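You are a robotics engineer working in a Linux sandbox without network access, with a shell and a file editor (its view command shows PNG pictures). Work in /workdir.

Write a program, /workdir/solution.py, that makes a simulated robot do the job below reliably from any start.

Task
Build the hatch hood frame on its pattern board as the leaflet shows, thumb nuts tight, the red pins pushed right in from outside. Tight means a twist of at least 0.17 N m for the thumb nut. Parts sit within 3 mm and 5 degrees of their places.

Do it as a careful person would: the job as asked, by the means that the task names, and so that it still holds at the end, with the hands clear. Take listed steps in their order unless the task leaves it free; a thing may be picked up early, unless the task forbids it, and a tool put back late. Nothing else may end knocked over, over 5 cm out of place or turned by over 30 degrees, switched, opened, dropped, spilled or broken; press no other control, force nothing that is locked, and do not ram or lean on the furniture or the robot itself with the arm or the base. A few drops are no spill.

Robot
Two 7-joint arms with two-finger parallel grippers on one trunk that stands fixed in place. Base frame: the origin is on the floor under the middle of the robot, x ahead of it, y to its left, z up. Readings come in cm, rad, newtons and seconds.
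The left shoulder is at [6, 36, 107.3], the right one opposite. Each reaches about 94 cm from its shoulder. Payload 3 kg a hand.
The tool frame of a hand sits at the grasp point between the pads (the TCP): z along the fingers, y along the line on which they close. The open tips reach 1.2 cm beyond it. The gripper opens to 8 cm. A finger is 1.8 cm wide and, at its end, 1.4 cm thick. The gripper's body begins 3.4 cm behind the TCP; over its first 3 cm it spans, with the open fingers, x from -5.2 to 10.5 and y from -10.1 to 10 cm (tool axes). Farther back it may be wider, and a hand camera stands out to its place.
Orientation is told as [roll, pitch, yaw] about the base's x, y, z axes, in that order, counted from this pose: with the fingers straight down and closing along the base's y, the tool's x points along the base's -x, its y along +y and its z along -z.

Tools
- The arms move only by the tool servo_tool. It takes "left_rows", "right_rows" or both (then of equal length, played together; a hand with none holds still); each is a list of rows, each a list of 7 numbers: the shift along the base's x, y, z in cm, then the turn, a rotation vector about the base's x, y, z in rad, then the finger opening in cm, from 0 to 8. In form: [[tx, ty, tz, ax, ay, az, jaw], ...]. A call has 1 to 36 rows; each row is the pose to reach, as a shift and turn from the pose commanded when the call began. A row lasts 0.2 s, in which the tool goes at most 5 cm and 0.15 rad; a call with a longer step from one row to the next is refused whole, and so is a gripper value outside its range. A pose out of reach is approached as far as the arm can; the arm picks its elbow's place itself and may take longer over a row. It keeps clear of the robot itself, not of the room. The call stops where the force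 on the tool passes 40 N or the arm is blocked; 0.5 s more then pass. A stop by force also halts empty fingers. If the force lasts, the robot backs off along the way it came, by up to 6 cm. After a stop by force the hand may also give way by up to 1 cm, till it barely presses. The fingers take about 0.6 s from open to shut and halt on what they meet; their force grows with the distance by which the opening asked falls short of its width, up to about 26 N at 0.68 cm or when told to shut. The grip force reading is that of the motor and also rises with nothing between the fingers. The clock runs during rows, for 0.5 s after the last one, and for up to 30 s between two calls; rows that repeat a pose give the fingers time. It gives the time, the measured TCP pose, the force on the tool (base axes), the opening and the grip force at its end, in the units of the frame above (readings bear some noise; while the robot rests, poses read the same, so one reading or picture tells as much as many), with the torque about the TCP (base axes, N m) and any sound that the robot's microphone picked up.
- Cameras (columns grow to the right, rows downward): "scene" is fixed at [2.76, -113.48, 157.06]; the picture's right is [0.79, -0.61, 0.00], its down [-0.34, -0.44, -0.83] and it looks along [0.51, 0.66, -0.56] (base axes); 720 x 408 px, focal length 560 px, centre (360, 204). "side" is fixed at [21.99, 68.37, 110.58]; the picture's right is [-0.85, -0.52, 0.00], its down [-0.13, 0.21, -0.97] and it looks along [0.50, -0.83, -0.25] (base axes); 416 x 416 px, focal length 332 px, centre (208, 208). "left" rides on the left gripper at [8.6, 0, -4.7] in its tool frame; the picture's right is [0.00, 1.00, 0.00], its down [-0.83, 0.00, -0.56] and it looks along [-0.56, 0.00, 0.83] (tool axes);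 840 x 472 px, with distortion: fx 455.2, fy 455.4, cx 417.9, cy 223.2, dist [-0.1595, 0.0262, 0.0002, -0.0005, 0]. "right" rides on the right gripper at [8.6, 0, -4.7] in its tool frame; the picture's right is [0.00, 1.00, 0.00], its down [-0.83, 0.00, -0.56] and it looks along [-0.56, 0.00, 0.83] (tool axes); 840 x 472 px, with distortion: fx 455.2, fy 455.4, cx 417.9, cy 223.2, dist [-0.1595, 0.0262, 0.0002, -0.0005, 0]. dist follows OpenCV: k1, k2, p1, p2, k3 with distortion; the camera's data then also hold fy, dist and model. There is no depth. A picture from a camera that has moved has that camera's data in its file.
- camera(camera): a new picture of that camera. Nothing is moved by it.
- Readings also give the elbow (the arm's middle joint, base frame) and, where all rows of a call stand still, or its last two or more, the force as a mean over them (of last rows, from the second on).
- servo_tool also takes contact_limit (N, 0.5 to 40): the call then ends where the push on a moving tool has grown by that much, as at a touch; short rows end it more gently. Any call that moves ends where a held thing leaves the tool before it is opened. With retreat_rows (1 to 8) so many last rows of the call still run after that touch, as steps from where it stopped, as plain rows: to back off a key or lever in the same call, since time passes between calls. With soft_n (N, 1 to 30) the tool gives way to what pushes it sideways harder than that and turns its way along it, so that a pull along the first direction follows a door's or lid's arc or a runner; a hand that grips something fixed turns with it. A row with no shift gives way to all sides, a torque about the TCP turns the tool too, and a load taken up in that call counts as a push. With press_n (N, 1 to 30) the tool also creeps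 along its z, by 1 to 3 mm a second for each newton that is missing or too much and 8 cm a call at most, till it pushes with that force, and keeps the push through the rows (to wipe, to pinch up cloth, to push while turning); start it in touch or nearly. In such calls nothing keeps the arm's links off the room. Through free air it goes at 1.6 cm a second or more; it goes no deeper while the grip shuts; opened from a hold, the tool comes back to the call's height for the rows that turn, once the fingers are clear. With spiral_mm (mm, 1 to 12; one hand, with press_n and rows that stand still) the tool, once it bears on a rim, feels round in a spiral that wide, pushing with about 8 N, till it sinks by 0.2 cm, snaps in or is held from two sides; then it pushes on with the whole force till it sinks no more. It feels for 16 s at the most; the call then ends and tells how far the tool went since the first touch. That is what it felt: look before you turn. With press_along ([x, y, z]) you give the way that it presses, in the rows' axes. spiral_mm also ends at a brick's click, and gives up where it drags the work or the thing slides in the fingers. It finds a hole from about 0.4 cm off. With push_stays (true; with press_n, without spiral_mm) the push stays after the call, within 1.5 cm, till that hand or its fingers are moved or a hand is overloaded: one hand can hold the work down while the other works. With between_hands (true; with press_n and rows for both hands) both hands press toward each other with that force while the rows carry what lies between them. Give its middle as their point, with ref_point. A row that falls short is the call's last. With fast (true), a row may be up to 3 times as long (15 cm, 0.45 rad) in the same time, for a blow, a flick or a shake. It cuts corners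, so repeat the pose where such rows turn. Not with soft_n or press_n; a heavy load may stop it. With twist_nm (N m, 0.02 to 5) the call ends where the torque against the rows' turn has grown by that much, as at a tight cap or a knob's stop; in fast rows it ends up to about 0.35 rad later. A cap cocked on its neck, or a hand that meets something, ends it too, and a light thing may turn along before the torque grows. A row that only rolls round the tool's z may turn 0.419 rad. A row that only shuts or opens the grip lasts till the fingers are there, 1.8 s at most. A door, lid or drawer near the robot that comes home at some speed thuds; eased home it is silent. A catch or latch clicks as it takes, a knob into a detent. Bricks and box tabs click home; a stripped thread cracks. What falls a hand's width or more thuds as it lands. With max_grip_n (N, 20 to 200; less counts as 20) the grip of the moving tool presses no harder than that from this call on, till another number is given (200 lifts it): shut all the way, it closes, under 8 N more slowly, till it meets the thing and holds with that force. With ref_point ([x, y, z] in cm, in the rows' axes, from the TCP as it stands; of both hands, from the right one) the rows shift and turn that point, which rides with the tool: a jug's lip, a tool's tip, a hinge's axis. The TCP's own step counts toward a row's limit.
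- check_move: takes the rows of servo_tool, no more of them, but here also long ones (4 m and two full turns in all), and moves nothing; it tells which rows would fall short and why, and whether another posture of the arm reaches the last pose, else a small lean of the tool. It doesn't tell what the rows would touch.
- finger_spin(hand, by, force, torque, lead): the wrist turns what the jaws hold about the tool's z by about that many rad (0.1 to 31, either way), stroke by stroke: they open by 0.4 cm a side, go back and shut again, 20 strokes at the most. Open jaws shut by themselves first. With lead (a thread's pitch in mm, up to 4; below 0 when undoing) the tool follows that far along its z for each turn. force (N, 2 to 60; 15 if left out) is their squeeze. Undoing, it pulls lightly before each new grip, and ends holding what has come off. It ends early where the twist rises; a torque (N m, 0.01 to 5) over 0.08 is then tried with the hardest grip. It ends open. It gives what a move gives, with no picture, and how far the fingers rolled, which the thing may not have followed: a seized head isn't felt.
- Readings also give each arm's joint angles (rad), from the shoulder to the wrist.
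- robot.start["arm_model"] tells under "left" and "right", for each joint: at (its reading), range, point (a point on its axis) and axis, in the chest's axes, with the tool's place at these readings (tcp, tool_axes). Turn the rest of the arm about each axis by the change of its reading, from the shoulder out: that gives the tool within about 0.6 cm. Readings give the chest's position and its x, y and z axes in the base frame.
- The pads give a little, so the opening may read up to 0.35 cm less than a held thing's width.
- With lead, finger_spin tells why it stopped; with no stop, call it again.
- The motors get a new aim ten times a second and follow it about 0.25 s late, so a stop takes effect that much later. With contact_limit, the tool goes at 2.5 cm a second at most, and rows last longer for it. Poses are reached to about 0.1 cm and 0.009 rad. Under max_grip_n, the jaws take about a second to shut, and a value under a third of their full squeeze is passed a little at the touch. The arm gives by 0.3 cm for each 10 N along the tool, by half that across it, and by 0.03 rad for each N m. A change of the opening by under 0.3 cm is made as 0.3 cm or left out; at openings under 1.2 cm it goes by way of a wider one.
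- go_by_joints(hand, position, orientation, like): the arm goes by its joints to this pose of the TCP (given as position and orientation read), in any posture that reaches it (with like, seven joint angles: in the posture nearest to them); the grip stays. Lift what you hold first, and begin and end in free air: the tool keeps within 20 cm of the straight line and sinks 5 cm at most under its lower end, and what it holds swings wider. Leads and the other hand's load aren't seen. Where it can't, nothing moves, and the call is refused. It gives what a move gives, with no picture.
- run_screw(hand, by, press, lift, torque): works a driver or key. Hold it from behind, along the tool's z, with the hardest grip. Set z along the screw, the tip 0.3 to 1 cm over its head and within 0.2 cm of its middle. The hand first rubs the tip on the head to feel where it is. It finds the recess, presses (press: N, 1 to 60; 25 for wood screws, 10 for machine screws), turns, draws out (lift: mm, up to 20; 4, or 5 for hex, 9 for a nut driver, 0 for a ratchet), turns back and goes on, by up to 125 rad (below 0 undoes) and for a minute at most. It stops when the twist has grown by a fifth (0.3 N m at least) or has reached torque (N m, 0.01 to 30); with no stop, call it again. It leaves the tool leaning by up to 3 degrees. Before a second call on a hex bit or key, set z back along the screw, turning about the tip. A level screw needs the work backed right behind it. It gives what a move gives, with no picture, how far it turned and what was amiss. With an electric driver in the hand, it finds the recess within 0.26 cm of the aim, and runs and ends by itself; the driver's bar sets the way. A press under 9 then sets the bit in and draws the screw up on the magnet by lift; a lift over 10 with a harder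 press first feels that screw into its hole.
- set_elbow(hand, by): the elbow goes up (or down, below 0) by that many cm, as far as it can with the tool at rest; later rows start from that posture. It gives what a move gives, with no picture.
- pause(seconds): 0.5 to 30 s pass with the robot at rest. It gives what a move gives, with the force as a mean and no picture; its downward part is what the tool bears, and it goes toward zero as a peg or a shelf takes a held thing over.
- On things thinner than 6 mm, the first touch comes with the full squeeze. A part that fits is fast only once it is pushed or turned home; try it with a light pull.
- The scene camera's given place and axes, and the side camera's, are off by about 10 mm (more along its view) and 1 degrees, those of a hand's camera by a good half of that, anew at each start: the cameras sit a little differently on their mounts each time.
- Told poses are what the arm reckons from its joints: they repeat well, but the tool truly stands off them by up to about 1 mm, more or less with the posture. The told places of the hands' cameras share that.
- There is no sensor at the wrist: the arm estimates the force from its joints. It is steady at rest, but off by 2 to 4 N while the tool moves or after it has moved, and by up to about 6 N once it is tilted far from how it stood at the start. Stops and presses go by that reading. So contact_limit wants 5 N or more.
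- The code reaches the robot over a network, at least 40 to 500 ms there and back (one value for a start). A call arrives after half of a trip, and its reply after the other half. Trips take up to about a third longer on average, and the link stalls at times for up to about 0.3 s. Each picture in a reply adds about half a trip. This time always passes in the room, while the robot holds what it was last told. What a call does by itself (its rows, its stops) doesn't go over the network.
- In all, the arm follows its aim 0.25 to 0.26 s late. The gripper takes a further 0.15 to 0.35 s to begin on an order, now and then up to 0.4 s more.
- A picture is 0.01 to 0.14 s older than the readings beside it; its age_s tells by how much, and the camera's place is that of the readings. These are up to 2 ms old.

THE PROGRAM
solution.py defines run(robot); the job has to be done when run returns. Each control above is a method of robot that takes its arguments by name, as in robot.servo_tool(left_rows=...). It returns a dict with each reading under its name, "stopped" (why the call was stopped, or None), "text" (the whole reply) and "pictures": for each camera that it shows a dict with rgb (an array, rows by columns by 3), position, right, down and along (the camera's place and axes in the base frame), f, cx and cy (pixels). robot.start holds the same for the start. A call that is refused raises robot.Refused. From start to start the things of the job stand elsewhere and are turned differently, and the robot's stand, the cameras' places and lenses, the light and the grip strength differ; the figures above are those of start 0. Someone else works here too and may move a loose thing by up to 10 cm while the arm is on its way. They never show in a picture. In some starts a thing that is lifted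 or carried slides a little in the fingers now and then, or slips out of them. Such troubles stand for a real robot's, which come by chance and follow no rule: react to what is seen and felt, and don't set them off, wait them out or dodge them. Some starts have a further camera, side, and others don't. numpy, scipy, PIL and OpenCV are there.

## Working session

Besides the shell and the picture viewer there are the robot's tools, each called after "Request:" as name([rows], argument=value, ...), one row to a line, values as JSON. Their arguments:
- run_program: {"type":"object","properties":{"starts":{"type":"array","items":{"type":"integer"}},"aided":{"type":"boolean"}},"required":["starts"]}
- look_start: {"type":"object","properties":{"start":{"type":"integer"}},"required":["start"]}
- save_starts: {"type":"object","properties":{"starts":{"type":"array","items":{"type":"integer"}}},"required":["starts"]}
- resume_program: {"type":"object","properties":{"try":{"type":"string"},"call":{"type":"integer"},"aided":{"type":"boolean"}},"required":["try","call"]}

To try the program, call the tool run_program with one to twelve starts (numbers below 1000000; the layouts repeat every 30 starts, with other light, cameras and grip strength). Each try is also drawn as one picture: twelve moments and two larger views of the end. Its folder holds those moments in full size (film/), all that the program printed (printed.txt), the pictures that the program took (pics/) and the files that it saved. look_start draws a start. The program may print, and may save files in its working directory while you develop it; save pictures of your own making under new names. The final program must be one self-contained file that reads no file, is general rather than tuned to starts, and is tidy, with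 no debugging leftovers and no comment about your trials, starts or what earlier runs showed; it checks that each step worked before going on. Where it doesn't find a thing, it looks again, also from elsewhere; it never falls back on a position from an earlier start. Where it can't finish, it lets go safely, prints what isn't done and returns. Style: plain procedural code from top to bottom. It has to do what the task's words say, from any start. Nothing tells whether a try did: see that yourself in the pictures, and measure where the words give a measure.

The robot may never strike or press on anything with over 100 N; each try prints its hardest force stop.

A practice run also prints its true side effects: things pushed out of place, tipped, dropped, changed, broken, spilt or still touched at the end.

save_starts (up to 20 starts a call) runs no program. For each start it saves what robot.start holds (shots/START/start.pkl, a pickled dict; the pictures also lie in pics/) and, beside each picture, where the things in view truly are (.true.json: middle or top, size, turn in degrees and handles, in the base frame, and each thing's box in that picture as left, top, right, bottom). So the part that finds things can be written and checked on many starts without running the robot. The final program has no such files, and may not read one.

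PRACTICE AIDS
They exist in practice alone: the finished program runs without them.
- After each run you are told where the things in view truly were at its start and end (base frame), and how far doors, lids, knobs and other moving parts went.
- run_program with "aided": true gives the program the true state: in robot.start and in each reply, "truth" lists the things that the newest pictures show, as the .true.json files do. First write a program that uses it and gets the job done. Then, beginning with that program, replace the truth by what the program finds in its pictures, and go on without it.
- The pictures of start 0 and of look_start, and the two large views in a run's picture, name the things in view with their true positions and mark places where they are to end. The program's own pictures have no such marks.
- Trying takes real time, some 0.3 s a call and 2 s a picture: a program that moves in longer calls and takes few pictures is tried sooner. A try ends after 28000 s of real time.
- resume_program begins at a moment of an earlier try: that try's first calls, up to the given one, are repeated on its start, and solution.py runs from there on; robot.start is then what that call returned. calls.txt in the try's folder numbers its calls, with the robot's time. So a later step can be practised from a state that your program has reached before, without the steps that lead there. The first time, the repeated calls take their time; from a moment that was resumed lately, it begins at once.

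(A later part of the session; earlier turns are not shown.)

```bash
cd /workdir && cat src/5_looking.py
```

```text
# ---------------------------------------------------------------- looking

def view_from(hand, picture):
    view = make_view(picture)
    view["hand"], view["eye"] = hand, view["told"] @ rig["camera_error"][hand]
    own, other = (robot_solids(h, tool(h), float(reading(h, "finger_gap"))) for h in (hand, OTHER[hand]))
    view["arms"] = own[:7] + other
    rig["view"][hand] = view
    return view


def look(hand):
    """A new view. The camera's told place is finer than the pose readings, so it also gives the hand's pose."""
    view = view_from(hand, command("camera", camera=hand)["pictures"][hand])
    offsets = rig["camera_offsets"][hand]
    offset = inv(read_pose(hand) @ CAMERA) @ view["told"]
    offsets.append(np.r_[offset[:3, 3], turn_between(np.eye(4), offset)])
    mean = np.mean(offsets[:12], axis=0)
    view["tool"] = view["told"] @ inv(CAMERA @ rigid(mean[:3], mean[3:]))
    rig["pose"][hand] = between_poses(tool(hand), view["tool"], 0.5)
    return view


def viewpoint(target, reach, yaw=0.0, lean=(0, 0, 0)):
    """The pose in which a hand's camera has the target in the middle of its picture, from that far."""
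    pose = hand_pose((0, 0, 0), yaw, lean)
    return shifted(pose, np.asarray(target) - transform(pose @ CAMERA, reach * Z))


def calibrate(views, guess):
    """Finds the board, and how each hand's camera truly sits, from views of the board."""
    for spread in ([0.8, 0.8, 0.8, 0.025], [0.3, 0.3, 0.3, 0.01], [0.1, 0.1, 0.1, 0.004]):
        def split(x):
            errors = {hand: rig["camera_error"][hand] @ rigid(x[4 + 6 * k:7 + 6 * k], x[7 + 6 * k:10 + 6 * k])
                      for k, hand in enumerate(HANDS)}
            return guess @ flat(*x[:4]), errors

        def place(x):
            pose, errors = split(x)
            return [view["eye"] @ inv(view["told"] @ errors[view["hand"]]) @ pose for view in views]

        camera_spread = 2 * ([spread[0]] * 3 + [spread[3] / 2] * 3)
        values, quality, _ = fit(SHAPES["board"], views, place, spread + camera_spread)
        guess, rig["camera_error"] = split(values)
        for view in views:
            view["eye"] = view["told"] @ rig["camera_error"][view["hand"]]
    return guess, quality


PAINTED = {"pad": [(x, y, 0.8) for x in (-11, -3, 0, 3, 11) for y in (-1, 1)],
           "batten": [(x, y, 0.8) for x in (-9, -5, 0, 5, 9) for y in (-0.4, 0.4)],
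           "nut": [(0.6 * sx, 0.6 * sy, 1.5) for sx, sy in CORNERS],
           "pin": [(x, y, 0) for x in (-2.0, -1.5) for y in (-0.3, 0.3)],
           "mount": [(x, y, PLATE_THICKNESS) for x in (-0.8, 1.2) for y in (-0.8, 0.8)],
           "weight": [(1.9 * sx, 1.9 * sy, 1.4) for sx, sy in CORNERS]}
HOLES = {"pad": [(s * STUD_X, 0, PAD_THICKNESS) for s in SIGNS], "batten": [(s * 11, 0, 1.05) for s in SIGNS],
         "mount": [(x, 0, PLATE_THICKNESS) for x in (0, 2.5)]}
COLOURS = {"pad": lambda r, g, b: (r > 1.25 * g) & (r < 2.3 * g) & (g > b),
           "batten": lambda r, g, b: (g > 140) & (b > 0.7 * r),
           "nut": lambda r, g, b: (g < 95) & (r < 1.4 * g),
           "pin": lambda r, g, b: (r > 1.8 * g) & (b > 0.75 * g),
           "weight": lambda r, g, b: (r > 1.8 * g) & (b > 0.75 * g),
           "mount": lambda r, g, b: (r < 1.5 * g) & (g < 1.3 * r) & (r < 1.7 * b)}


def solids_near(pose, *left_out):
    """The solids of the things that may hide something at this pose."""
    return [solid for thing in things
            if thing["kind"] not in ("board", "leaflet", "unseen") and not any(thing is one for one in left_out)
            and distance(thing["pose"], pose) < (40 if thing["kind"] == "bow" else 20)
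            for solid in solids_of(thing["kind"], thing["pose"])]


def colour_share(kind, views, pose, blockers):
    """The share of a few spots on a part that have its colour, times the share of its empty holes that look dark."""
    def colours(view, spots, cover=()):
        spots = transform(pose, spots)
        seen = transform(inv(view["eye"]), spots)
        free = in_picture(view, seen) & ~hidden(spots, view["eye"][:3, 3], [*view["arms"], *blockers, *cover], 0.05)
        return sample(smoothed(view), project(view, seen)[None])[0][free]

    if kind not in PAINTED:
        return 1.0
    pegs = [(at, half, is_round) for at, half, is_round in solids_besides(None) if is_round and half[0] < 0.29]
    painted, dark, own = [], [], solids_of(kind, pose @ rigid(-0.1 * Z)) + grown(pegs, 0.15)
    for view in views:
        painted += list(COLOURS[kind](*colours(view, PAINTED[kind]).T))
        for centre in HOLES.get(kind, ()) if pose[2, 2] > 0.9 else ():
            spots = colours(view, np.add(centre, [(0, 0, 0), (0, 0.7, 0), (0, -0.7, 0)]), own).mean(1)
            dark += [spots[0] < 0.8 * spots[1:].min()] if len(spots) == 3 else []
    return np.mean(painted or 0) * np.mean(dark + [True])


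def nearest_views(views, pose, count):
    """The views that show a place best."""
    def rank(view):
        seen = transform(inv(view["eye"]), pose[:3, 3])
        covered = hidden(pose[None, :3, 3], view["eye"][:3, 3], view["arms"], 0.5)[0]
        return norm(seen) * (1 if in_picture(view, seen, 25) and not covered else 3)
    return sorted(views, key=rank)[:count]


def resting_spread(kind):
    """How well the pose of a part that lies flat is known before it is measured."""
    return np.array([0.2, 0.2, 0.05, 0, 0, {"nut": 0, "pin": 0.06, "mount": 0.05}.get(kind, 0.015)])


def floor_under(point):
    """The height of the board, the rack or else the bench under a point."""
    for thing in things:
        at, half, _ = solids_of(thing["kind"], thing["pose"])[0]
        if thing["kind"] in ("board", "rack") and (np.abs(transform(inv(at), point)) < half)[:2].all():
            return at[2, 3] + half[2]
    return bench["top"]


def rested(kind, pose):
    """The pose, set exactly on the floor under it if it is nearly there."""
    bottom = min(transform(pose, CLOUDS[kind]), key=lambda point: point[2])
    drop = floor_under(bottom) - bottom[2] + 0.02 * (kind == "pin")
    return shifted(pose, drop * Z) if abs(drop) < 0.35 else pose


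def candidates(kind, views, count):
    """Places where a thing of this kind may stand on the bench, each with its quality, the best first."""
    yaws = {"nut": [0.0], "weight": [0.0], "pad": np.arange(-pi / 2, pi / 2, 0.02), "batten": np.arange(-pi / 2, pi / 2, 0.02),
            "rack": np.arange(-0.5, 0.5, 0.02)}.get(kind, np.arange(-pi, pi, 0.1))
    found = []
    for pose, _ in search(SHAPES[kind], views, bench_area(), bench["top"] + PIN_RADIUS * (kind == "pin"), yaws, count):
        blockers, best = solids_near(pose), nearest_views(views, pose, 4)
        if colour_share(kind, best, pose, blockers) > 0.1:
            pose, quality, seen = fit_pose(SHAPES[kind], best, pose, resting_spread(kind), blockers)
            found.append((quality * colour_share(kind, best, pose, blockers) * min(1, seen / 60), rested(kind, pose)))
    return sorted(found, key=lambda entry: -entry[0])


def tilts(rolls, pitches):
    return [rigid(turn=pitch * Y) @ rigid(turn=roll * X) for roll in rolls for pitch in pitches]


# How a part that has fallen may lie: its tilts, and the yaws that are tried with each.
TUMBLES = {"pad": (tilts((0, 0.3, -0.3, pi / 2, 2.95), np.arange(-6, 7) * 0.045), np.arange(0, 2 * pi, 0.04)),
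           "batten": (tilts((0, 0.4, -0.4, pi / 2), np.arange(0, 1.1, 0.04)), np.arange(0, 2 * pi, 0.04)),
           "mount": (tilts((0, 0.35, -0.35, 1.4, -1.4, 1.75, -1.75, pi), np.arange(-5, 6) * 0.12) + tilts([0], [1.65]), np.arange(0, 2 * pi, 0.12)),
           "nut": (tilts([0], (0, 0.3, 1.07, 1.3, 1.57, 2.85, pi)), np.arange(0, 2 * pi, 0.25)),
           "pin": (tilts([0], np.arange(-7, 8) * 0.2), np.arange(0, 2 * pi, 0.15)),
           "bow": (tilts(np.arange(-2, 3) * 0.08, (0, 0.1, 0.2, *np.arange(0.3, 1.9, 0.1))), np.arange(0, 2 * pi, 0.06))}


def is_loose(thing):
    return thing["kind"] in TUMBLES and not thing["built"]


def solids_besides(part):
    return [solid for thing in things if thing is not part for solid in solids_of(thing["kind"], thing["pose"])]


def without_known(view, part):
    """The view with the edges of all other things blanked, and with those things hiding what is behind them."""
    mask = np.ones(view["image"].shape[:2], np.float32)
    for thing in (thing for thing in things if thing is not part):
        to_camera = inv(view["eye"]) @ thing["pose"]
        points, tangents = outline(SHAPES[thing["kind"]], inv(to_camera)[:3, 3])
        ends = np.stack([transform(to_camera, points + s * 0.2 * tangents) for s in SIGNS], 1)
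        cv2.polylines(mask, np.rint(project(view, ends[in_picture(view, ends, -20).all(1)])).astype(np.int32), False, 0, 6)
    return {**view, "open": mask, "arms": view["arms"] + grown(solids_besides(part), -0.35)}


def in_colour_of(kind, view):
    """The view blurred wherever it is far from the colour of a part whose colour is telling."""
    if kind not in ("nut", "pin", "batten"):
        return view
    image = smoothed(view)
    near = cv2.dilate(cv2.erode(np.float32(COLOURS[kind](*cv2.split(image))), np.ones((5, 5))), np.ones((21, 21)))
    near = cv2.blur(near, (9, 9))[..., None]
    return {**view, "image": near * image + (1 - near) * cv2.blur(image, (31, 31))}


def can_rest(part, pose):
    """Whether a part at this pose would touch something, and be inside nothing that it could not have pushed aside."""
    points = transform(pose, CLOUDS[part["kind"]])
    height = points[:, 2].min() - bench["top"]
    fixed = [solid for thing in things if not is_loose(thing) for solid in solids_of(thing["kind"], thing["pose"])]
    return min(gap(fixed, points), height) > -0.45 and min(gap(solids_besides(part), points), height) < 0.5


def tidied(kind, pose):
    """The pose with a round part's y axis level, and without a tilt that is too slight to be real."""
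    if kind == "pin" and abs(pose[2, 0]) < 0.95:
        level = unit(cross(Z, pose[:3, 0]))
        pose = frame(pose[:3, 3], cross(pose[:3, 0], level), level)
    if tilt_of(pose) < 0.3 / RADII[kind]:
        pose = flat(*middle_of(kind, pose), yaw_of(pose)) @ rigid(-MIDDLES[kind])
    elif kind == "nut" and tilt_of(pose) < 2.8:
        pose = frame(pose[:3, 3], pose[:3, 2], cross(Z, pose[:3, 2]))
    return rested(kind, pose)


def level_axes(pose, about):
    """Axes that lie along those of the base at this point, in the frame of the pose."""
    return inv(pose) @ rigid(about)


def refined(part, views, pose):
    """Fits a fallen part from a rough pose. Returns a rank, the quality and the pose."""
    kind, middle = part["kind"], middle_of(part["kind"], pose)
    spread, blockers = np.repeat([1, 1 / RADII[kind]], 3), solids_near(pose, part)
    for size in (0.25, 0.08):
        pose, quality, seen = fit_pose(SHAPES[kind], views, pose, size * spread, blockers, level_axes(pose, middle))
    usual = 1 + len(views) * len(outline(SHAPES[kind], np.array([9, 9, 30]))[0])
    quality *= colour_share(kind, views, pose, []) * min(1, seen / (0.35 * usual)) * can_rest(part, pose)
    note("  cand", quality, seen, usual, colour_share(kind, views, pose, []), can_rest(part, pose), p6(pose))
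    return (quality - 0.6 * LEAST_QUALITY[kind]) * np.sqrt(seen), quality, pose


def fallen_candidates(part, views, area, lies, count):
    """Poses in which a part may have come to rest: where it was thought to be, or in the area with one of these tilts."""
    kind, top, surface = part["kind"], bench["top"], KDTree(CLOUDS[part["kind"]])
    tinted, scale, peaks = [in_colour_of(kind, view) for view in views], 4.5 if kind == "bow" else 7, []
    for levels in [(top, top + 4.2)] + [(top + 18, top + 21)] * (kind == "batten"):
        peaks += search_tilted(SHAPES[kind], tinted, area, levels, lies, TUMBLES[kind][1], scale)
    tried, found = [], []
    for pose in [part["pose"], *part["hints"]] + [pose for _, pose in sorted(peaks, key=lambda peak: -peak[0])[:250]]:
        if len(found) < count and all(surface.query(transform(inv(other) @ pose, CLOUDS[kind]))[0].max() > 0.5 for other in tried):
            tried.append(pose)
            best = nearest_views(views, rigid(middle_of(kind, pose)), 4)
            if colour_share(kind, best, pose, []) > 0.3:
                found.append(refined(part, best, pose))
    return found


def likeliest_pose(part, views, area, tilted=True):
    """How a part most likely lies in this area, and the quality of that. Tilts are tried unless it clearly lies flat."""
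    views = [without_known(view, part) for view in views]
    found = fallen_candidates(part, views, area, [np.eye(4)], 7)
    if tilted and all(quality < 0.6 for _, quality, _ in found):
        found += fallen_candidates(part, views, area, TUMBLES[part["kind"]][0], 30)
    return max(found, key=lambda entry: entry[0], default=(0, 0, None))[1:]
```

```bash
cd /workdir && cat src/6_planning.py
```

```text
# ---------------------------------------------------------------- choosing grips
# A grip holds the hand's pose in the part's frame, the width between the fingers, a cost, and its
# use: to "fit" the part under the hand's own camera, to fit it "watched" by the other hand's
# camera, only to "shift" it to a better place, only to "drag" it there, or to "right" it after a fall.

def grip(point, width, use, yaw, pitch, roll=0.0, cost=0.0, tips=True, play=1.2):
    """With tips, the point gives the height of the lower corner of the finger tips."""
    pose = flat(*point, yaw) @ rigid(turn=roll * X) @ rigid(turn=pitch * Y) @ FINGERS_DOWN
    if tips:
        pose = shifted(pose, (1.2 * np.cos(pitch) + 0.9 * abs(np.sin(pitch))) * Z - 0.6 * pose[:3, 2] * (1, 1, 0))
    cost += 2 * (pitch ** 2 + roll ** 2) + 1.5 * (use == "watched") + 1.5 * max(0.0, 1.2 - play)
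    return {"pose": pose, "width": width, "opening": width + play, "use": use, "cost": cost}


def grips_for(kind):
    pitches, found = np.arange(-6, 7) / 10, []
    for yaw, toward_camera in ((0.0, -1), (pi, 1)):
        if kind == "pad":
            found += [grip((toward_camera * x, 0, 0.2), 3.6, "fit" if 0 <= x <= 2.5 and pitch > -0.45 else "shift", yaw, pitch, cost=0.2 * abs(x), play=play)
                      for x in (0, 2.5, -3, 5, -5) for pitch in pitches[::2] for play in (1.2, 0.6)]
            found += [grip((s * 8.3, 0, PAD_THICKNESS + 0.1), 0.5, "drag", yaw + askew, pitch, cost=1.0)
                      for s in SIGNS for askew in np.arange(2, 9) * pi / 10 for pitch in (-0.55, -0.42, -0.3, 0, 0.3)]
        if kind == "batten":
            found += [grip((toward_camera * x, 0, 0.2), 2.0, "fit" if 4 <= x <= 6 and pitch > -0.35 else "shift", yaw, pitch, cost=0.2 * abs(x - 4.5), play=play)
                      for x in (4.5, 6, 0, -4.5, 9, -9) for pitch in pitches[::2] for play in (1.2, 0.6)]
            found += [grip((s * 11.8, 0, 0.2), 2.0 + 1.5 * abs(askew), "drag", yaw + askew, pitch, cost=1.0 + abs(askew))
                      for s in SIGNS for askew in (0, 0.4, -0.4) for pitch in (-0.5, 0, 0.4, 0.7)]
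        if kind == "mount":
            found += [grip((FORK_OFFSET, 0, 0.9), 2 * FORK_HALF_WIDTH, "fit" if yaw == 0 and pitch > -0.45 else "watched", yaw, pitch)
                      for pitch in np.arange(-5, 10) / 10]
            found += [grip((FORK_OFFSET, 0, 1.3), 2.72, "shift", yaw + pi / 2, pitch, cost=0.5) for pitch in np.arange(-5, 10) / 10]
            found += [grip((x, 0, z), width, "drag", yaw + askew, pitch, cost=1.0 + abs(askew)) for pitch in (0.45, 0.6, 0.75, 0.9)
                      for x, z, width, askew in [(-0.3, 0.1, 2.8 + abs(a), a) for a in (0, 0.35, -0.35)] + [(FORK_OFFSET, 1.3, 3.1, a) for a in (0.4, 0.8, 1.2, -0.4, -0.8, -1.2)]]
            found += [grip((FORK_OFFSET + s * 1.9, 0, 0.8), 2.72, "drag", yaw + pi / 2, pitch, cost=2.0, play=5.0) for s in SIGNS for pitch in (0.6, 0.7, 0.8)]
        if kind == "pin":
            found += [grip((-1.75, 0, 0.12 - PIN_RADIUS), 2 * PIN_RADIUS, "fit" if yaw and pitch > 0 else "shift", yaw, pitch)
                      for pitch in np.arange(-3, 8) / 10]
            found += [grip((-0.09, 0, 0.12 - PIN_RADIUS), 4.93, "shift", yaw + pi / 2, pitch, cost=1.5, play=0.8) for pitch in pitches[2::2]]
        if kind == "bow":
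            found += [grip((0, y, BOW_HEIGHT), 2.18, "watched", yaw + pi / 2, pitch, roll, 0.2 * abs(y), tips=False)
                      for y in (0, 2.75, -2.75) for pitch in (0, 0.15, -0.15, 0.3) for roll in np.arange(-5, 6) / 10
                      if y or abs(roll) < 0.25]
    if kind == "nut":
        found = [grip((0, 0, 1.9), 2.35, "fit", yaw, pitch, cost=8 * abs(pitch), tips=False)
                 for yaw in np.arange(16) * pi / 8 for pitch in (0, 0.25, -0.25, 0.35, -0.35)]
    return found


# Where a part can be pinched from any side: the point, the line on which the fingers close, and the width.
PINCHES = {"pad": [((x, 0, 0.6), line, width) for x in (0, 4, -4, 10.5, -10.5) for line, width in ((Y, 3.6), (Z, PAD_THICKNESS))],
           "batten": [((x, 0, 0.5), line, width) for x in (0, 4, -4, 8, -8) for line, width in ((Y, 2.0), (Z, 1.05))],
           "mount": [((FORK_OFFSET, 0, 2.2), X, 2.72), ((FORK_OFFSET, 0, 2.0), Y, 2 * FORK_HALF_WIDTH),
                     *[((x, 0, 0.25), Y, 2.8) for x in (-0.4, 2.5, FORK_OFFSET)]],
           "nut": [((0, 0, 1.4), line, 2.35) for line in (X, Y, X + Y, X - Y)],
           "pin": [((-1.75, 0, 0), Y, 2 * PIN_RADIUS)],
           "bow": [((0, y, BOW_HEIGHT), np.cos(a) * X + np.sin(a) * Z, 2.18) for y in (2.75, -2.75) for a in np.arange(0, pi, 0.15)]}


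def righting_grips(kind):
    poses = [(frame(point, s * line) @ rigid(turn=pi / 2 * X) @ rigid(turn=angle * Y), width)
             for point, line, width in PINCHES[kind] for s in SIGNS for angle in np.arange(0, 2 * pi, 0.1)]
    return [{"pose": backed_off(pose, back), "width": width, "opening": width + 1.2, "use": "right",
             "cost": 2 * back + 0.1 * norm(pose[:3, 3] - MIDDLES[kind])}
            for pose, width in poses for back in (0, 0.5, 0.9) if kind != "bow" or abs(pose[1, 2]) < 0.4 and back < 0.9]


GRIPS = {kind: grips_for(kind) for kind in PINCHES}


def backed_off(pose, by=4.5):
    return pose @ rigid(-by * Z)


def strain(hand, pose, opening, points, way):
    """What it costs to have the open hand at this pose and to shift it by way; infinite if that can't be done."""
    if not (reachable(hand, pose) and reachable(hand, shifted(pose, way)) and reachable(hand, backed_off(pose))):
        return np.inf
    least = np.inf
    for other in (pose, shifted(pose, way), backed_off(pose)):
        least = min(least, room(hand, other, opening, points))
        if least < 0:
            return np.inf
    _, wrist, span, _, bend = posture(hand, pose)
    return max(0.0, 0.8 - least) + 0.01 * span + 0.12 * max(0.0, span - 68) ** 2 + max(0.0, 0.3 - bend) + wrist[2, 1] ** 2 / 2 + 0.3 * crampedness(hand, pose)


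def usable_grips(kind, place, pairs, surroundings):
    """The cost of each of these pairs of hand and grip number that is possible with the part at this place."""
    points = np.vstack([surroundings, transform(place["pose"], CLOUDS[kind])])
    grips = GRIPS[kind]
    costs = {(hand, k): grips[k]["cost"] / 2 + strain(hand, place["pose"] @ grips[k]["pose"], grips[k]["opening"], points, place["way"])
             for hand, k in pairs}
    return {pair: cost for pair, cost in costs.items() if cost < np.inf}


def first_usable(kind, place, pairs, surroundings):
    """As usable_grips, but goes through the pairs only until some are possible."""
    for k in range(0, min(len(pairs), 60), 10):
        costs = usable_grips(kind, place, pairs[k:k + 10], surroundings)
        if costs:
            return costs
    return {}


def lies_free(kind, pose, points, margin):
    """Whether a part at this pose keeps the margin from all that stands higher than its bottom."""
    solids = solids_of(kind, pose)
    return gap(solids, points[points[:, 2] > lowest(solids) + 0.25]) > margin


def plan(part, goals, uses, stops=()):
    """The possible moves of a part: to one of the goals, or with stops to one from which a goal can be reached.

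    A goal or stop holds a pose and the way from there to where the part is free. A move holds
    the cost, the part, the hand, the grip and the goal or stop. Uses tells which grips may fit the part.
    """
    kind, grips, points = part["kind"], GRIPS[part["kind"]], clouds(part)
    pairs = list(itertools.product(HANDS, range(len(grips))))
    fitting = [pair for pair in pairs if grips[pair[1]]["use"] in uses]
    if not stops:
        taking = usable_grips(kind, part, fitting, points)
        return [(taking[hand, k] + cost, part, hand, grips[k], goal)
                for goal in goals for (hand, k), cost in usable_grips(kind, goal, taking, points).items()]
    ending, moves = {}, []
    for goal in goals:
        for pair, cost in usable_grips(kind, goal, fitting, points).items():
            ending[pair] = min(cost, ending.get(pair, np.inf))
    taking = usable_grips(kind, part, pairs, points) if ending else {}
    lifting = sorted((pair for pair in pairs if grips[pair[1]]["use"] != "drag"), key=lambda pair: grips[pair[1]]["cost"])
    for stop in stops if taking else ():
        if lies_free(kind, stop["pose"], points, 0.8):
            slides = (abs(stop["pose"][2, 3] - part["pose"][2, 3]) < 0.5 and norm(turn_between(part["pose"], stop["pose"])) < 0.5
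                      and all(lies_free(kind, between_poses(part["pose"], stop["pose"], t), points, 0.3) for t in (0.3, 0.5, 0.7)))
            movers = [pair for pair in sorted(taking, key=taking.get) if slides or grips[pair[1]]["use"] != "drag"]
            arriving = first_usable(kind, stop, movers, points)
            leaving = first_usable(kind, stop, sorted(ending, key=ending.get) if arriving else [], points)
            if arriving and not leaving and not any(pair in taking for pair in lifting):
                leaving = first_usable(kind, stop, lifting, points)
            onward = min([cost + ending.get(pair, 20) for pair, cost in leaving.items()], default=np.inf)
            moves += [(2 + taking[hand, k] + cost + onward, part, hand, grips[k], stop)
                      for (hand, k), cost in arriving.items() if leaving]
    return moves


def releases(part, grip):
    """Tilts that are nearer to upright than the part's, each with its cost and with how far the part falls when let go so."""
    kind, up, line = part["kind"], part["pose"][2, :3], grip["pose"][:3, 1]
    ups = [Z] + [transform(rigid(turn=angle * axis), up) for axis in (unit(cross(up, Z)), line, -line)
                 for angle in np.arange(0.6, 2.0, 0.1) if kind != "bow"]
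    for new_up in ups:
        tilt = rigid(turn=unit(cross(new_up, Z)) * np.arccos(min(new_up[2], 1)))
        if tilt_of(tilt) < max(0.01, tilt_of(part["pose"]) - 0.6) and (tilt @ grip["pose"])[2, 2] < -0.35:
            solids = robot_solids("right", tilt @ grip["pose"], grip["opening"])
            fall = max(0.0, lowest(solids_of(kind, tilt)) - min(lowest(solids[:6]) - 0.1, lowest(solids[6:-4]) - 0.45))
            if fall <= (0 if kind == "bow" else 2.5):
                yield 4 * tilt_of(tilt) + 2 * fall, tilt, fall


def pinches(part):
    """The ways to take hold of a fallen part: cost, hand and grip, the cheapest first."""
    points = np.vstack([clouds(part), transform(part["pose"], CLOUDS[part["kind"]])])
    found = [(grip["cost"] + strain(hand, part["pose"] @ grip["pose"], grip["opening"], points, part["way"]), hand, grip)
             for grip in righting_grips(part["kind"]) for hand in HANDS]
    return sorted((option for option in found if option[0] < np.inf), key=lambda option: option[0])


def plan_righting(part):
    """Moves that set a fallen part down upright, or as nearly so as the hand can."""
    kind, points, moves = part["kind"], clouds(part), []
    options = [(taking + cost, hand, grip, tilt, fall) for taking, hand, grip in pinches(part) for cost, tilt, fall in releases(part, grip)]
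    places = [stop["pose"] for stop in resting_places(part) if lies_free(kind, stop["pose"], points, 1.2)]
    for cost, hand, grip, tilt, fall in sorted(options, key=lambda option: option[0])[:150]:
        for place in places if len(moves) < 60 else ():
            pose = place @ rigid(MIDDLES[kind]) @ tilt @ rigid(-MIDDLES[kind])
            pose = shifted(pose, (lowest(solids_of(kind, place)) + fall - lowest(solids_of(kind, pose))) * Z)
            there = strain(hand, pose @ grip["pose"], grip["opening"], points, 2 * Z) + 0.02 * distance(pose, part["pose"])
            moves += [(cost + there, part, hand, grip, {"pose": pose, "way": 2 * Z})] * bool(there < np.inf)
    return moves


def props(bow):
    """Places where a bow can lean with its top on what is built, so that a finger gets under it."""
    points, side = clouds(bow), -np.sign(bow["pose"][2, 0])
    frame_points = np.vstack([transform(thing["pose"], CLOUDS[thing["kind"]]) for thing in things if thing["built"]])
    for x, y, yaw in itertools.product(np.arange(-22, 3, 3), np.arange(-31, 32, 3), np.arange(16) * pi / 8):
        standing = bench["board"] @ flat(x, y, -BOARD_THICKNESS, yaw)
        if stands_on_both_feet(standing) and gap([rod_solid(*transform(standing, [(side * 14, s * 4, 3.5) for s in SIGNS]), 1)], frame_points) < 0.1:
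            leaning = [standing @ rigid(np.sin(tilt) * Z, side * tilt * Y) for tilt in np.arange(1.1, 1.45, 0.02)]
            free = list(itertools.takewhile(lambda pose: lies_free("bow", pose, points, 0.1), leaning))
            bar = transform(inv(free[-1]), frame_points) - BOW_HEIGHT * Z if free else np.zeros((0, 3))
            bearing = bar[np.hypot(bar[:, 0], bar[:, 2]) < 1.55, 1]
            if len(bearing) and bearing.min() < 3 and bearing.max() > -3:
                yield {"pose": free[-1], "way": 3 * Z}


def plan_propping(part):
    """Moves that lean a bow that lies flat on what is built, from where it can be taken to stand upright."""
    points, takes, moves = clouds(part), pinches(part)[:30], []
    pairs = list(itertools.product(HANDS, range(len(GRIPS["bow"]))))
    for stop in props(part) if takes else ():
        arriving = [(cost + strain(hand, stop["pose"] @ grip["pose"], grip["opening"], points, stop["way"]), hand, grip) for cost, hand, grip in takes]
        onward = min(usable_grips("bow", stop, pairs, points).values(), default=10) if min(option[0] for option in arriving) < np.inf else 0
        moves += [(cost + onward, part, hand, grip, stop) for cost, hand, grip in arriving if cost < np.inf]
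    return moves


def plan_clearing(part):
    """Moves that take a loose neighbour of a part well away from it. The nearest neighbour costs least."""
    points, moves = transform(part["pose"], CLOUDS[part["kind"]]), []
    for other in things:
        kind, apart = other["kind"], gap(solids_of(other["kind"], other["pose"]), points, 5)
        if other is not part and is_loose(other) and apart < (5 if kind in ("mount", "bow") else 3):
            others = clouds(other)
            stops = [stop for stop in resting_places(other)
                     if lies_free(kind, stop["pose"], others, 1.5) and lies_free(kind, stop["pose"], points, 2.9)]
            moves += [(cost + 3 * apart, *rest) for cost, *rest in plan(other, stops, ["fit", "watched", "shift"])]
    return moves


def has_way(part, hand, grip, goal):
    """Whether the hand can get to the part, and on from there to the goal."""
    start, load = part["pose"] @ grip["pose"], solids_of(part["kind"], inv(grip["pose"]))
    if route(hand, parking_pose(hand), backed_off(start), grip["opening"], clouds(), fussy=False) is None:
        return False
    start, end = shifted(start, part["way"]), within_reach(hand, shifted(goal["pose"] @ grip["pose"], goal["way"] + 1.5 * Z))
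    return grip["use"] == "drag" or route(hand, start, end, grip["width"], clouds(part), load, fussy=False) is not None


def resting_places(part):
    """Places where a part can be put down to be taken anew: near where it lies, on the board and beside it."""
    kind, board = part["kind"], bench["board"]
    on_board, yaws = [(-2, y) for y in (0, 4)], np.arange(8) * pi / 4
    beside = [(-18.5, y) for y in (-18, -6, 4, 14, 23)] + [(-6, -26), (-14, -40)]
    if kind in ("pad", "batten"):
        beside, yaws = [(x, y) for x in (-4, 0, 4) for y in (22, -24, -30)], [0, pi]
    if kind == "bow":
        on_board, beside = [(0, 0)], beside + [(x, y) for x in (-8, -2) for y in (21, 25, 29, -21)]
    centred = rigid({"mount": -2.7 * X, "pin": PIN_RADIUS * Z}.get(kind, 0 * X))
    poses = [board @ flat(*spot, z, yaw) @ centred for spots, z in ((on_board, 0), (beside, -BOARD_THICKNESS))
             for spot in spots for yaw in yaws]
    if tilt_of(part["pose"]) < 0.01 and lowest(solids_of(kind, part["pose"])) < bench["top"] + 0.5:
        nearby = [shifted(part["pose"], (x, y, 0)) for x in (-9, -5, 0) for y in (-7.5, -5, -2.5, 0, 3, 6) if x or y]
        poses += [pose for pose in nearby if on_bench(transform(pose, CLOUDS[kind]))]
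    if kind == "bow":
        poses = [pose for pose in poses if stands_on_both_feet(pose)]
    return [{"pose": pose, "way": 2 * Z} for pose in poses]


def stands_on_both_feet(bow):
    feet = transform(bow, [(1.5 * sx, sy * (STUD_Y + 1), 0) for sx, sy in CORNERS])
    return on_bench(feet) and all(abs(floor_under(foot) - foot[2]) < 0.2 for foot in feet)


def on_bench(points):
    """Whether the points lie within the part of the bench's top that the kit has been seen to cover."""
    return (points[:, :2] > bench["covered"][0]).all() and (points[:, :2] < bench["covered"][1]).all()
```

```bash
cd /workdir && cat src/7_survey.py
```

```text
# ---------------------------------------------------------------- finding things

KIT = {"weight": 1, "pad": 2, "batten": 3, "mount": 4, "pin": 4, "nut": 4}
LEAST_QUALITY = {"board": 0.35, "rack": 0.3, "weight": 0.2, "bow": 0.25, "pad": 0.22, "batten": 0.35, "mount": 0.3, "pin": 0.25, "nut": 0.18}
GOOD_QUALITY = {"bow": 0.36, "pad": 0.5, "batten": 0.55, "mount": 0.42, "pin": 0.36, "nut": 0.36}
LIFTS = {"pad": 3.3, "bow": 3.3, "nut": 1.1}


def add_thing(kind, pose, built=False):
    """A thing also holds the way by which it is lifted, and the poses that are tried first when it has to be found again."""
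    things.append({"kind": kind, "pose": pose, "built": built, "way": LIFTS.get(kind, 2.3) * Z, "hints": []})


def observe(hand, spots, reaches, earlier=(), steep=1.0, *left_out):
    """A view of the spots, from a free place that sees them well and otherwise than the earlier views, or None."""
    spots = np.atleast_2d(spots)
    target, points = spots.mean(0), obstacles(hand)
    blockers = solids_near(rigid(target), *left_out) + robot_solids(OTHER[hand], tool(OTHER[hand]), rig["opening"][OTHER[hand]])
    present_yaw, options = yaw_and_lean(hand, tool(hand))[0], []
    for reach, yaw, tilt in itertools.product(reaches, np.arange(-8, 8) * pi / 8, (-0.5, -0.25, 0.0, 0.25, 0.45)):
        pose = viewpoint(target, reach, yaw, transform(flat(0, 0, 0, yaw), tilt * Y))
        if reachable(hand, pose, 1.0):
            eye = pose @ CAMERA
            alike = max([eye[:3, 2] @ unit(target - view["eye"][:3, 3]) for view in earlier], default=0)
            options.append((0.05 * reach + tilt ** 2 + 8 * posture(hand, pose)[1][2, 1] ** 2 + 2 * steep * eye[2, 2] + 2.5 * max(0, alike) ** 3
                            + 0.1 * abs(yaw_and_lean(hand, pose)[0] - present_yaw) + 0.5 * crampedness(hand, pose), pose))
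    rated = []
    for cost, pose in sorted(options, key=lambda option: option[0]):
        if (len(rated) < 4 or cost < sorted(entry[0] for entry in rated)[3]) and room(hand, pose, 8.0, points) > 1.2:
            eye = pose @ CAMERA
            covered = hidden(spots, eye[:3, 3], blockers + robot_solids(hand, pose, 8.0)[:6], 0.3)
            share = np.mean(in_picture(rig["view"][hand], transform(inv(eye), spots), 30) & ~covered)
            rated += [(cost + 4 * (1 - share), pose)] if share > 0.3 else []
    for _, pose in sorted(rated, key=lambda option: option[0])[:4]:
        if route(hand, tool(hand), pose, rig["opening"][hand], points, fussy=False) is not None:
            travel(hand, pose)
            if rig["opening"][hand] < 8:
                set_fingers(hand, 8.0)
            return look(hand)
    return None


def nearer_hand(point):
    return min(HANDS, key=lambda hand: norm(point - SHOULDERS[hand]))


def find_board():
    """Looks over the bench from high up. Returns the board's rough pose and the view that shows it."""
    for y in (-14, -32, 4):
        move("right", viewpoint((75, y, 75), 38, 0, 0.3 * Y), step=3.5)
        view = look("right")
        _, pose = max(((score, pose) for height in (72, 73.5, 75, 76.5, 78) for pose, score in
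                       search(SHAPES["board"], [view], ((60, 95), (y - 26, y + 26)), height, np.arange(-0.3, 0.31, 0.02), 1, 3)),
                      key=lambda entry: entry[0])
        pose, quality, _ = fit_pose(SHAPES["board"], [view], pose, [0.5, 0.5, 0.8, 0.015, 0.015, 0.02])
        if quality > LEAST_QUALITY["board"]:
            return flat(*pose[:3, 3], yaw_of(pose)), view
    raise Trouble("the pattern board was not found")


def set_bench(board):
    """Starts the list of things with the board, the leaflet that leans behind it, and the room beside it that is yet unseen."""
    bench.update(board=board, top=board[2, 3] - BOARD_THICKNESS)
    things.clear()
    add_thing("board", board, built=True)
    add_thing("leaflet", board @ flat(14.2, 0, -0.9))
    add_thing("unseen", board)


def bench_area(middle=None, size=None):
    """The part of the bench that is searched: all of it, or a square about a point."""
    x, y, _ = bench["board"][:3, 3]
    whole = np.array([(x - 27, x + 31), (y - 54, y + 48)])
    if middle is None:
        return whole
    return np.clip(np.add.outer(middle[:2], (-size, size)), whole[:, :1], whole[:, 1:])


def add_rack(views):
    quality, rack = candidates("rack", views, 3)[0]
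    note("rack", quality, p6(rack))
    if quality < LEAST_QUALITY["rack"]:
        raise Trouble("the rack with the bows was not found")
    things[:] = [thing for thing in things if thing["kind"] != "unseen"]
    add_thing("rack", rack)
    for s in SIGNS:
        add_thing("bow", rack @ flat(0, s * 3.6, 0.8, pi / 2))


def overlaps(kind, pose):
    """Whether a part at this pose would be inside a known thing."""
    return any(gap(solids_of(kind, pose), transform(thing["pose"], CLOUDS[thing["kind"]])) < -0.25
               or thing["kind"] == kind and distance(thing["pose"], pose) < 1 for thing in things)


def add_loose_parts(views):
    for kind, number in KIT.items():
        for quality, pose in candidates(kind, views, 3 * number + 2):
            known = sum(thing["kind"] == kind for thing in things)
            if known < number and quality > LEAST_QUALITY[kind] and not overlaps(kind, pose):
                add_thing(kind, pose)
    bench["covered"] = clouds()[:, :2].min(0), clouds()[:, :2].max(0)
    return [kind for kind, number in KIT.items() if kind != "weight" and sum(thing["kind"] == kind for thing in things) < number]


def views_over(hand, spots):
    """Views of these places on the bench, which are given from the middle of the board."""
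    return [view for x, y in spots if (view := observe(hand, transform(bench["board"], (x, y, -1)), (25, 31, 37, 42)))]


def survey():
    """Finds the board, the true places of both cameras, and all parts."""
    high = max(108.0, *(tool(hand)[2, 3] for hand in HANDS))
    for hand in HANDS:
        look(hand)
        move(hand, shifted(tool(hand), (high - tool(hand)[2, 3]) * Z))
    move("left", hand_pose((66, 12, high)), hand_pose((60, 58, high)), step=3.5)
    board, view = find_board()
    set_bench(board)
    views = [view]
    for hand, side in zip(HANDS, (-1, 1)):
        for spot in ((-5, 4 * side, 0), (-6, 2 * side, 0), (-4, 6 * side, 0), (-7, 0, 0), (-6, 5 * side, 0)):
            own = [view for view in views if view["hand"] == hand]
            views += filter(None, [observe(hand, transform(board, spot), (20, 26), own, 0.3)])
        if hand == "right":
            park(hand)
    board, quality = calibrate(views, board)
    note("calibrate", quality)
    if quality < LEAST_QUALITY["board"]:
        raise Trouble("the board could not be measured")
    set_bench(board)
    views += views_over("left", [(-6, 38), (2, 38)])
    add_rack(views)
    views += views_over("left", [(6, 22), (-2, 22), (-16, 26), (-17, 8)])
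    park("left")
    views += views_over("right", [(-16, -8), (-16, -24), (-15, -40), (4, -40), (14, -34), (4, -25)])
    if add_loose_parts(views):
        views += look_over_bench()
        missing = add_loose_parts(views)
        if missing:
            raise Trouble(f"not all parts were found: {', '.join(missing)}")


def look_over_bench():
    """Views of all the bench, each from the hand on that side."""
    views = []
    for hand, ys in zip(HANDS, ((-42, -28, -12), (4, 20, 32))):
        park(OTHER[hand])
        views += views_over(hand, [(x, y) for y in ys for x in (-18, -4, 10)])
    return views


def views_round(spots, reaches, earlier, part):
    """Two new views of the spots from different sides, by the nearer hand if it can take them."""
    views, nearer = [], nearer_hand(np.mean(spots, 0))
    for hand in (nearer, OTHER[nearer]):
        if not views:
            park(OTHER[hand])
            for _ in range(2):
                views += filter(None, [observe(hand, spots, reaches, earlier + views, 0.6, part)])
    return views


def check_neighbours(part, views):
    """Finds the loose parts round a part anew if they are not where they were, as it may have pushed them."""
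    points = transform(part["pose"], CLOUDS[part["kind"]])
    for other in things:
        kind, pose = other["kind"], other["pose"]
        if other is not part and is_loose(other) and gap(solids_of(kind, pose), points, 6) < 6:
            best = [without_known(view, other) for view in nearest_views(views, rigid(middle_of(kind, pose)), 4)]
            _, quality, seen = refined(other, best, pose)
            if quality < GOOD_QUALITY[kind]:
                quality, seen = likeliest_pose(other, views, bench_area(middle_of(kind, pose), RADII[kind] + 7), tilted=False)
            note("neighbour", kind, quality, p6(pose), p6(seen if quality else np.eye(4)))
            if quality > GOOD_QUALITY[kind]:
                other["pose"] = tidied(kind, seen)


def find_again(part):
    """Looks for a part that is not where it was thought to be: first near there, and then ever farther off.

    What is found has to bear a closer look. Returns the hand that took that look.
    """
    kind, radius, last, views = part["kind"], RADII[part["kind"]], part["pose"], []
    spot = middle_of(kind, last) * (1, 1, 0) + (bench["top"] + 3.5) * Z
    for size, demand in ((12, 1.0), (22, 0.9), (99, 0.8)):
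        square = [spot + 0.4 * (size + radius) * np.array([sx, sy, 0]) for sx, sy in CORNERS]
        views += views_round(square, (25, 31, 37, 42), views, part) if size < 99 else look_over_bench()
        quality, pose = likeliest_pose(part, views, bench_area(spot, size + radius))
        if quality > 0.7 * LEAST_QUALITY[kind]:
            part["pose"] = pose
            spots = transform(pose, CLOUDS[kind][np.linspace(0, len(CLOUDS[kind]) - 1, 12).astype(int)])
            close = views_round(spots, 15 + radius + np.array([0, 5, 10, 16]), [], part)
            views += close
            quality, pose = likeliest_pose(part, views, bench_area(middle_of(kind, pose), radius + 3))
            note("found", kind, quality, p6(pose if quality else np.eye(4)))
            if close and quality > demand * GOOD_QUALITY[kind]:
                part["pose"] = tidied(kind, pose)
                check_neighbours(part, views)
                return close[-1]["hand"]
            part["pose"] = last
    raise Trouble(f"a {kind} was lost")
```

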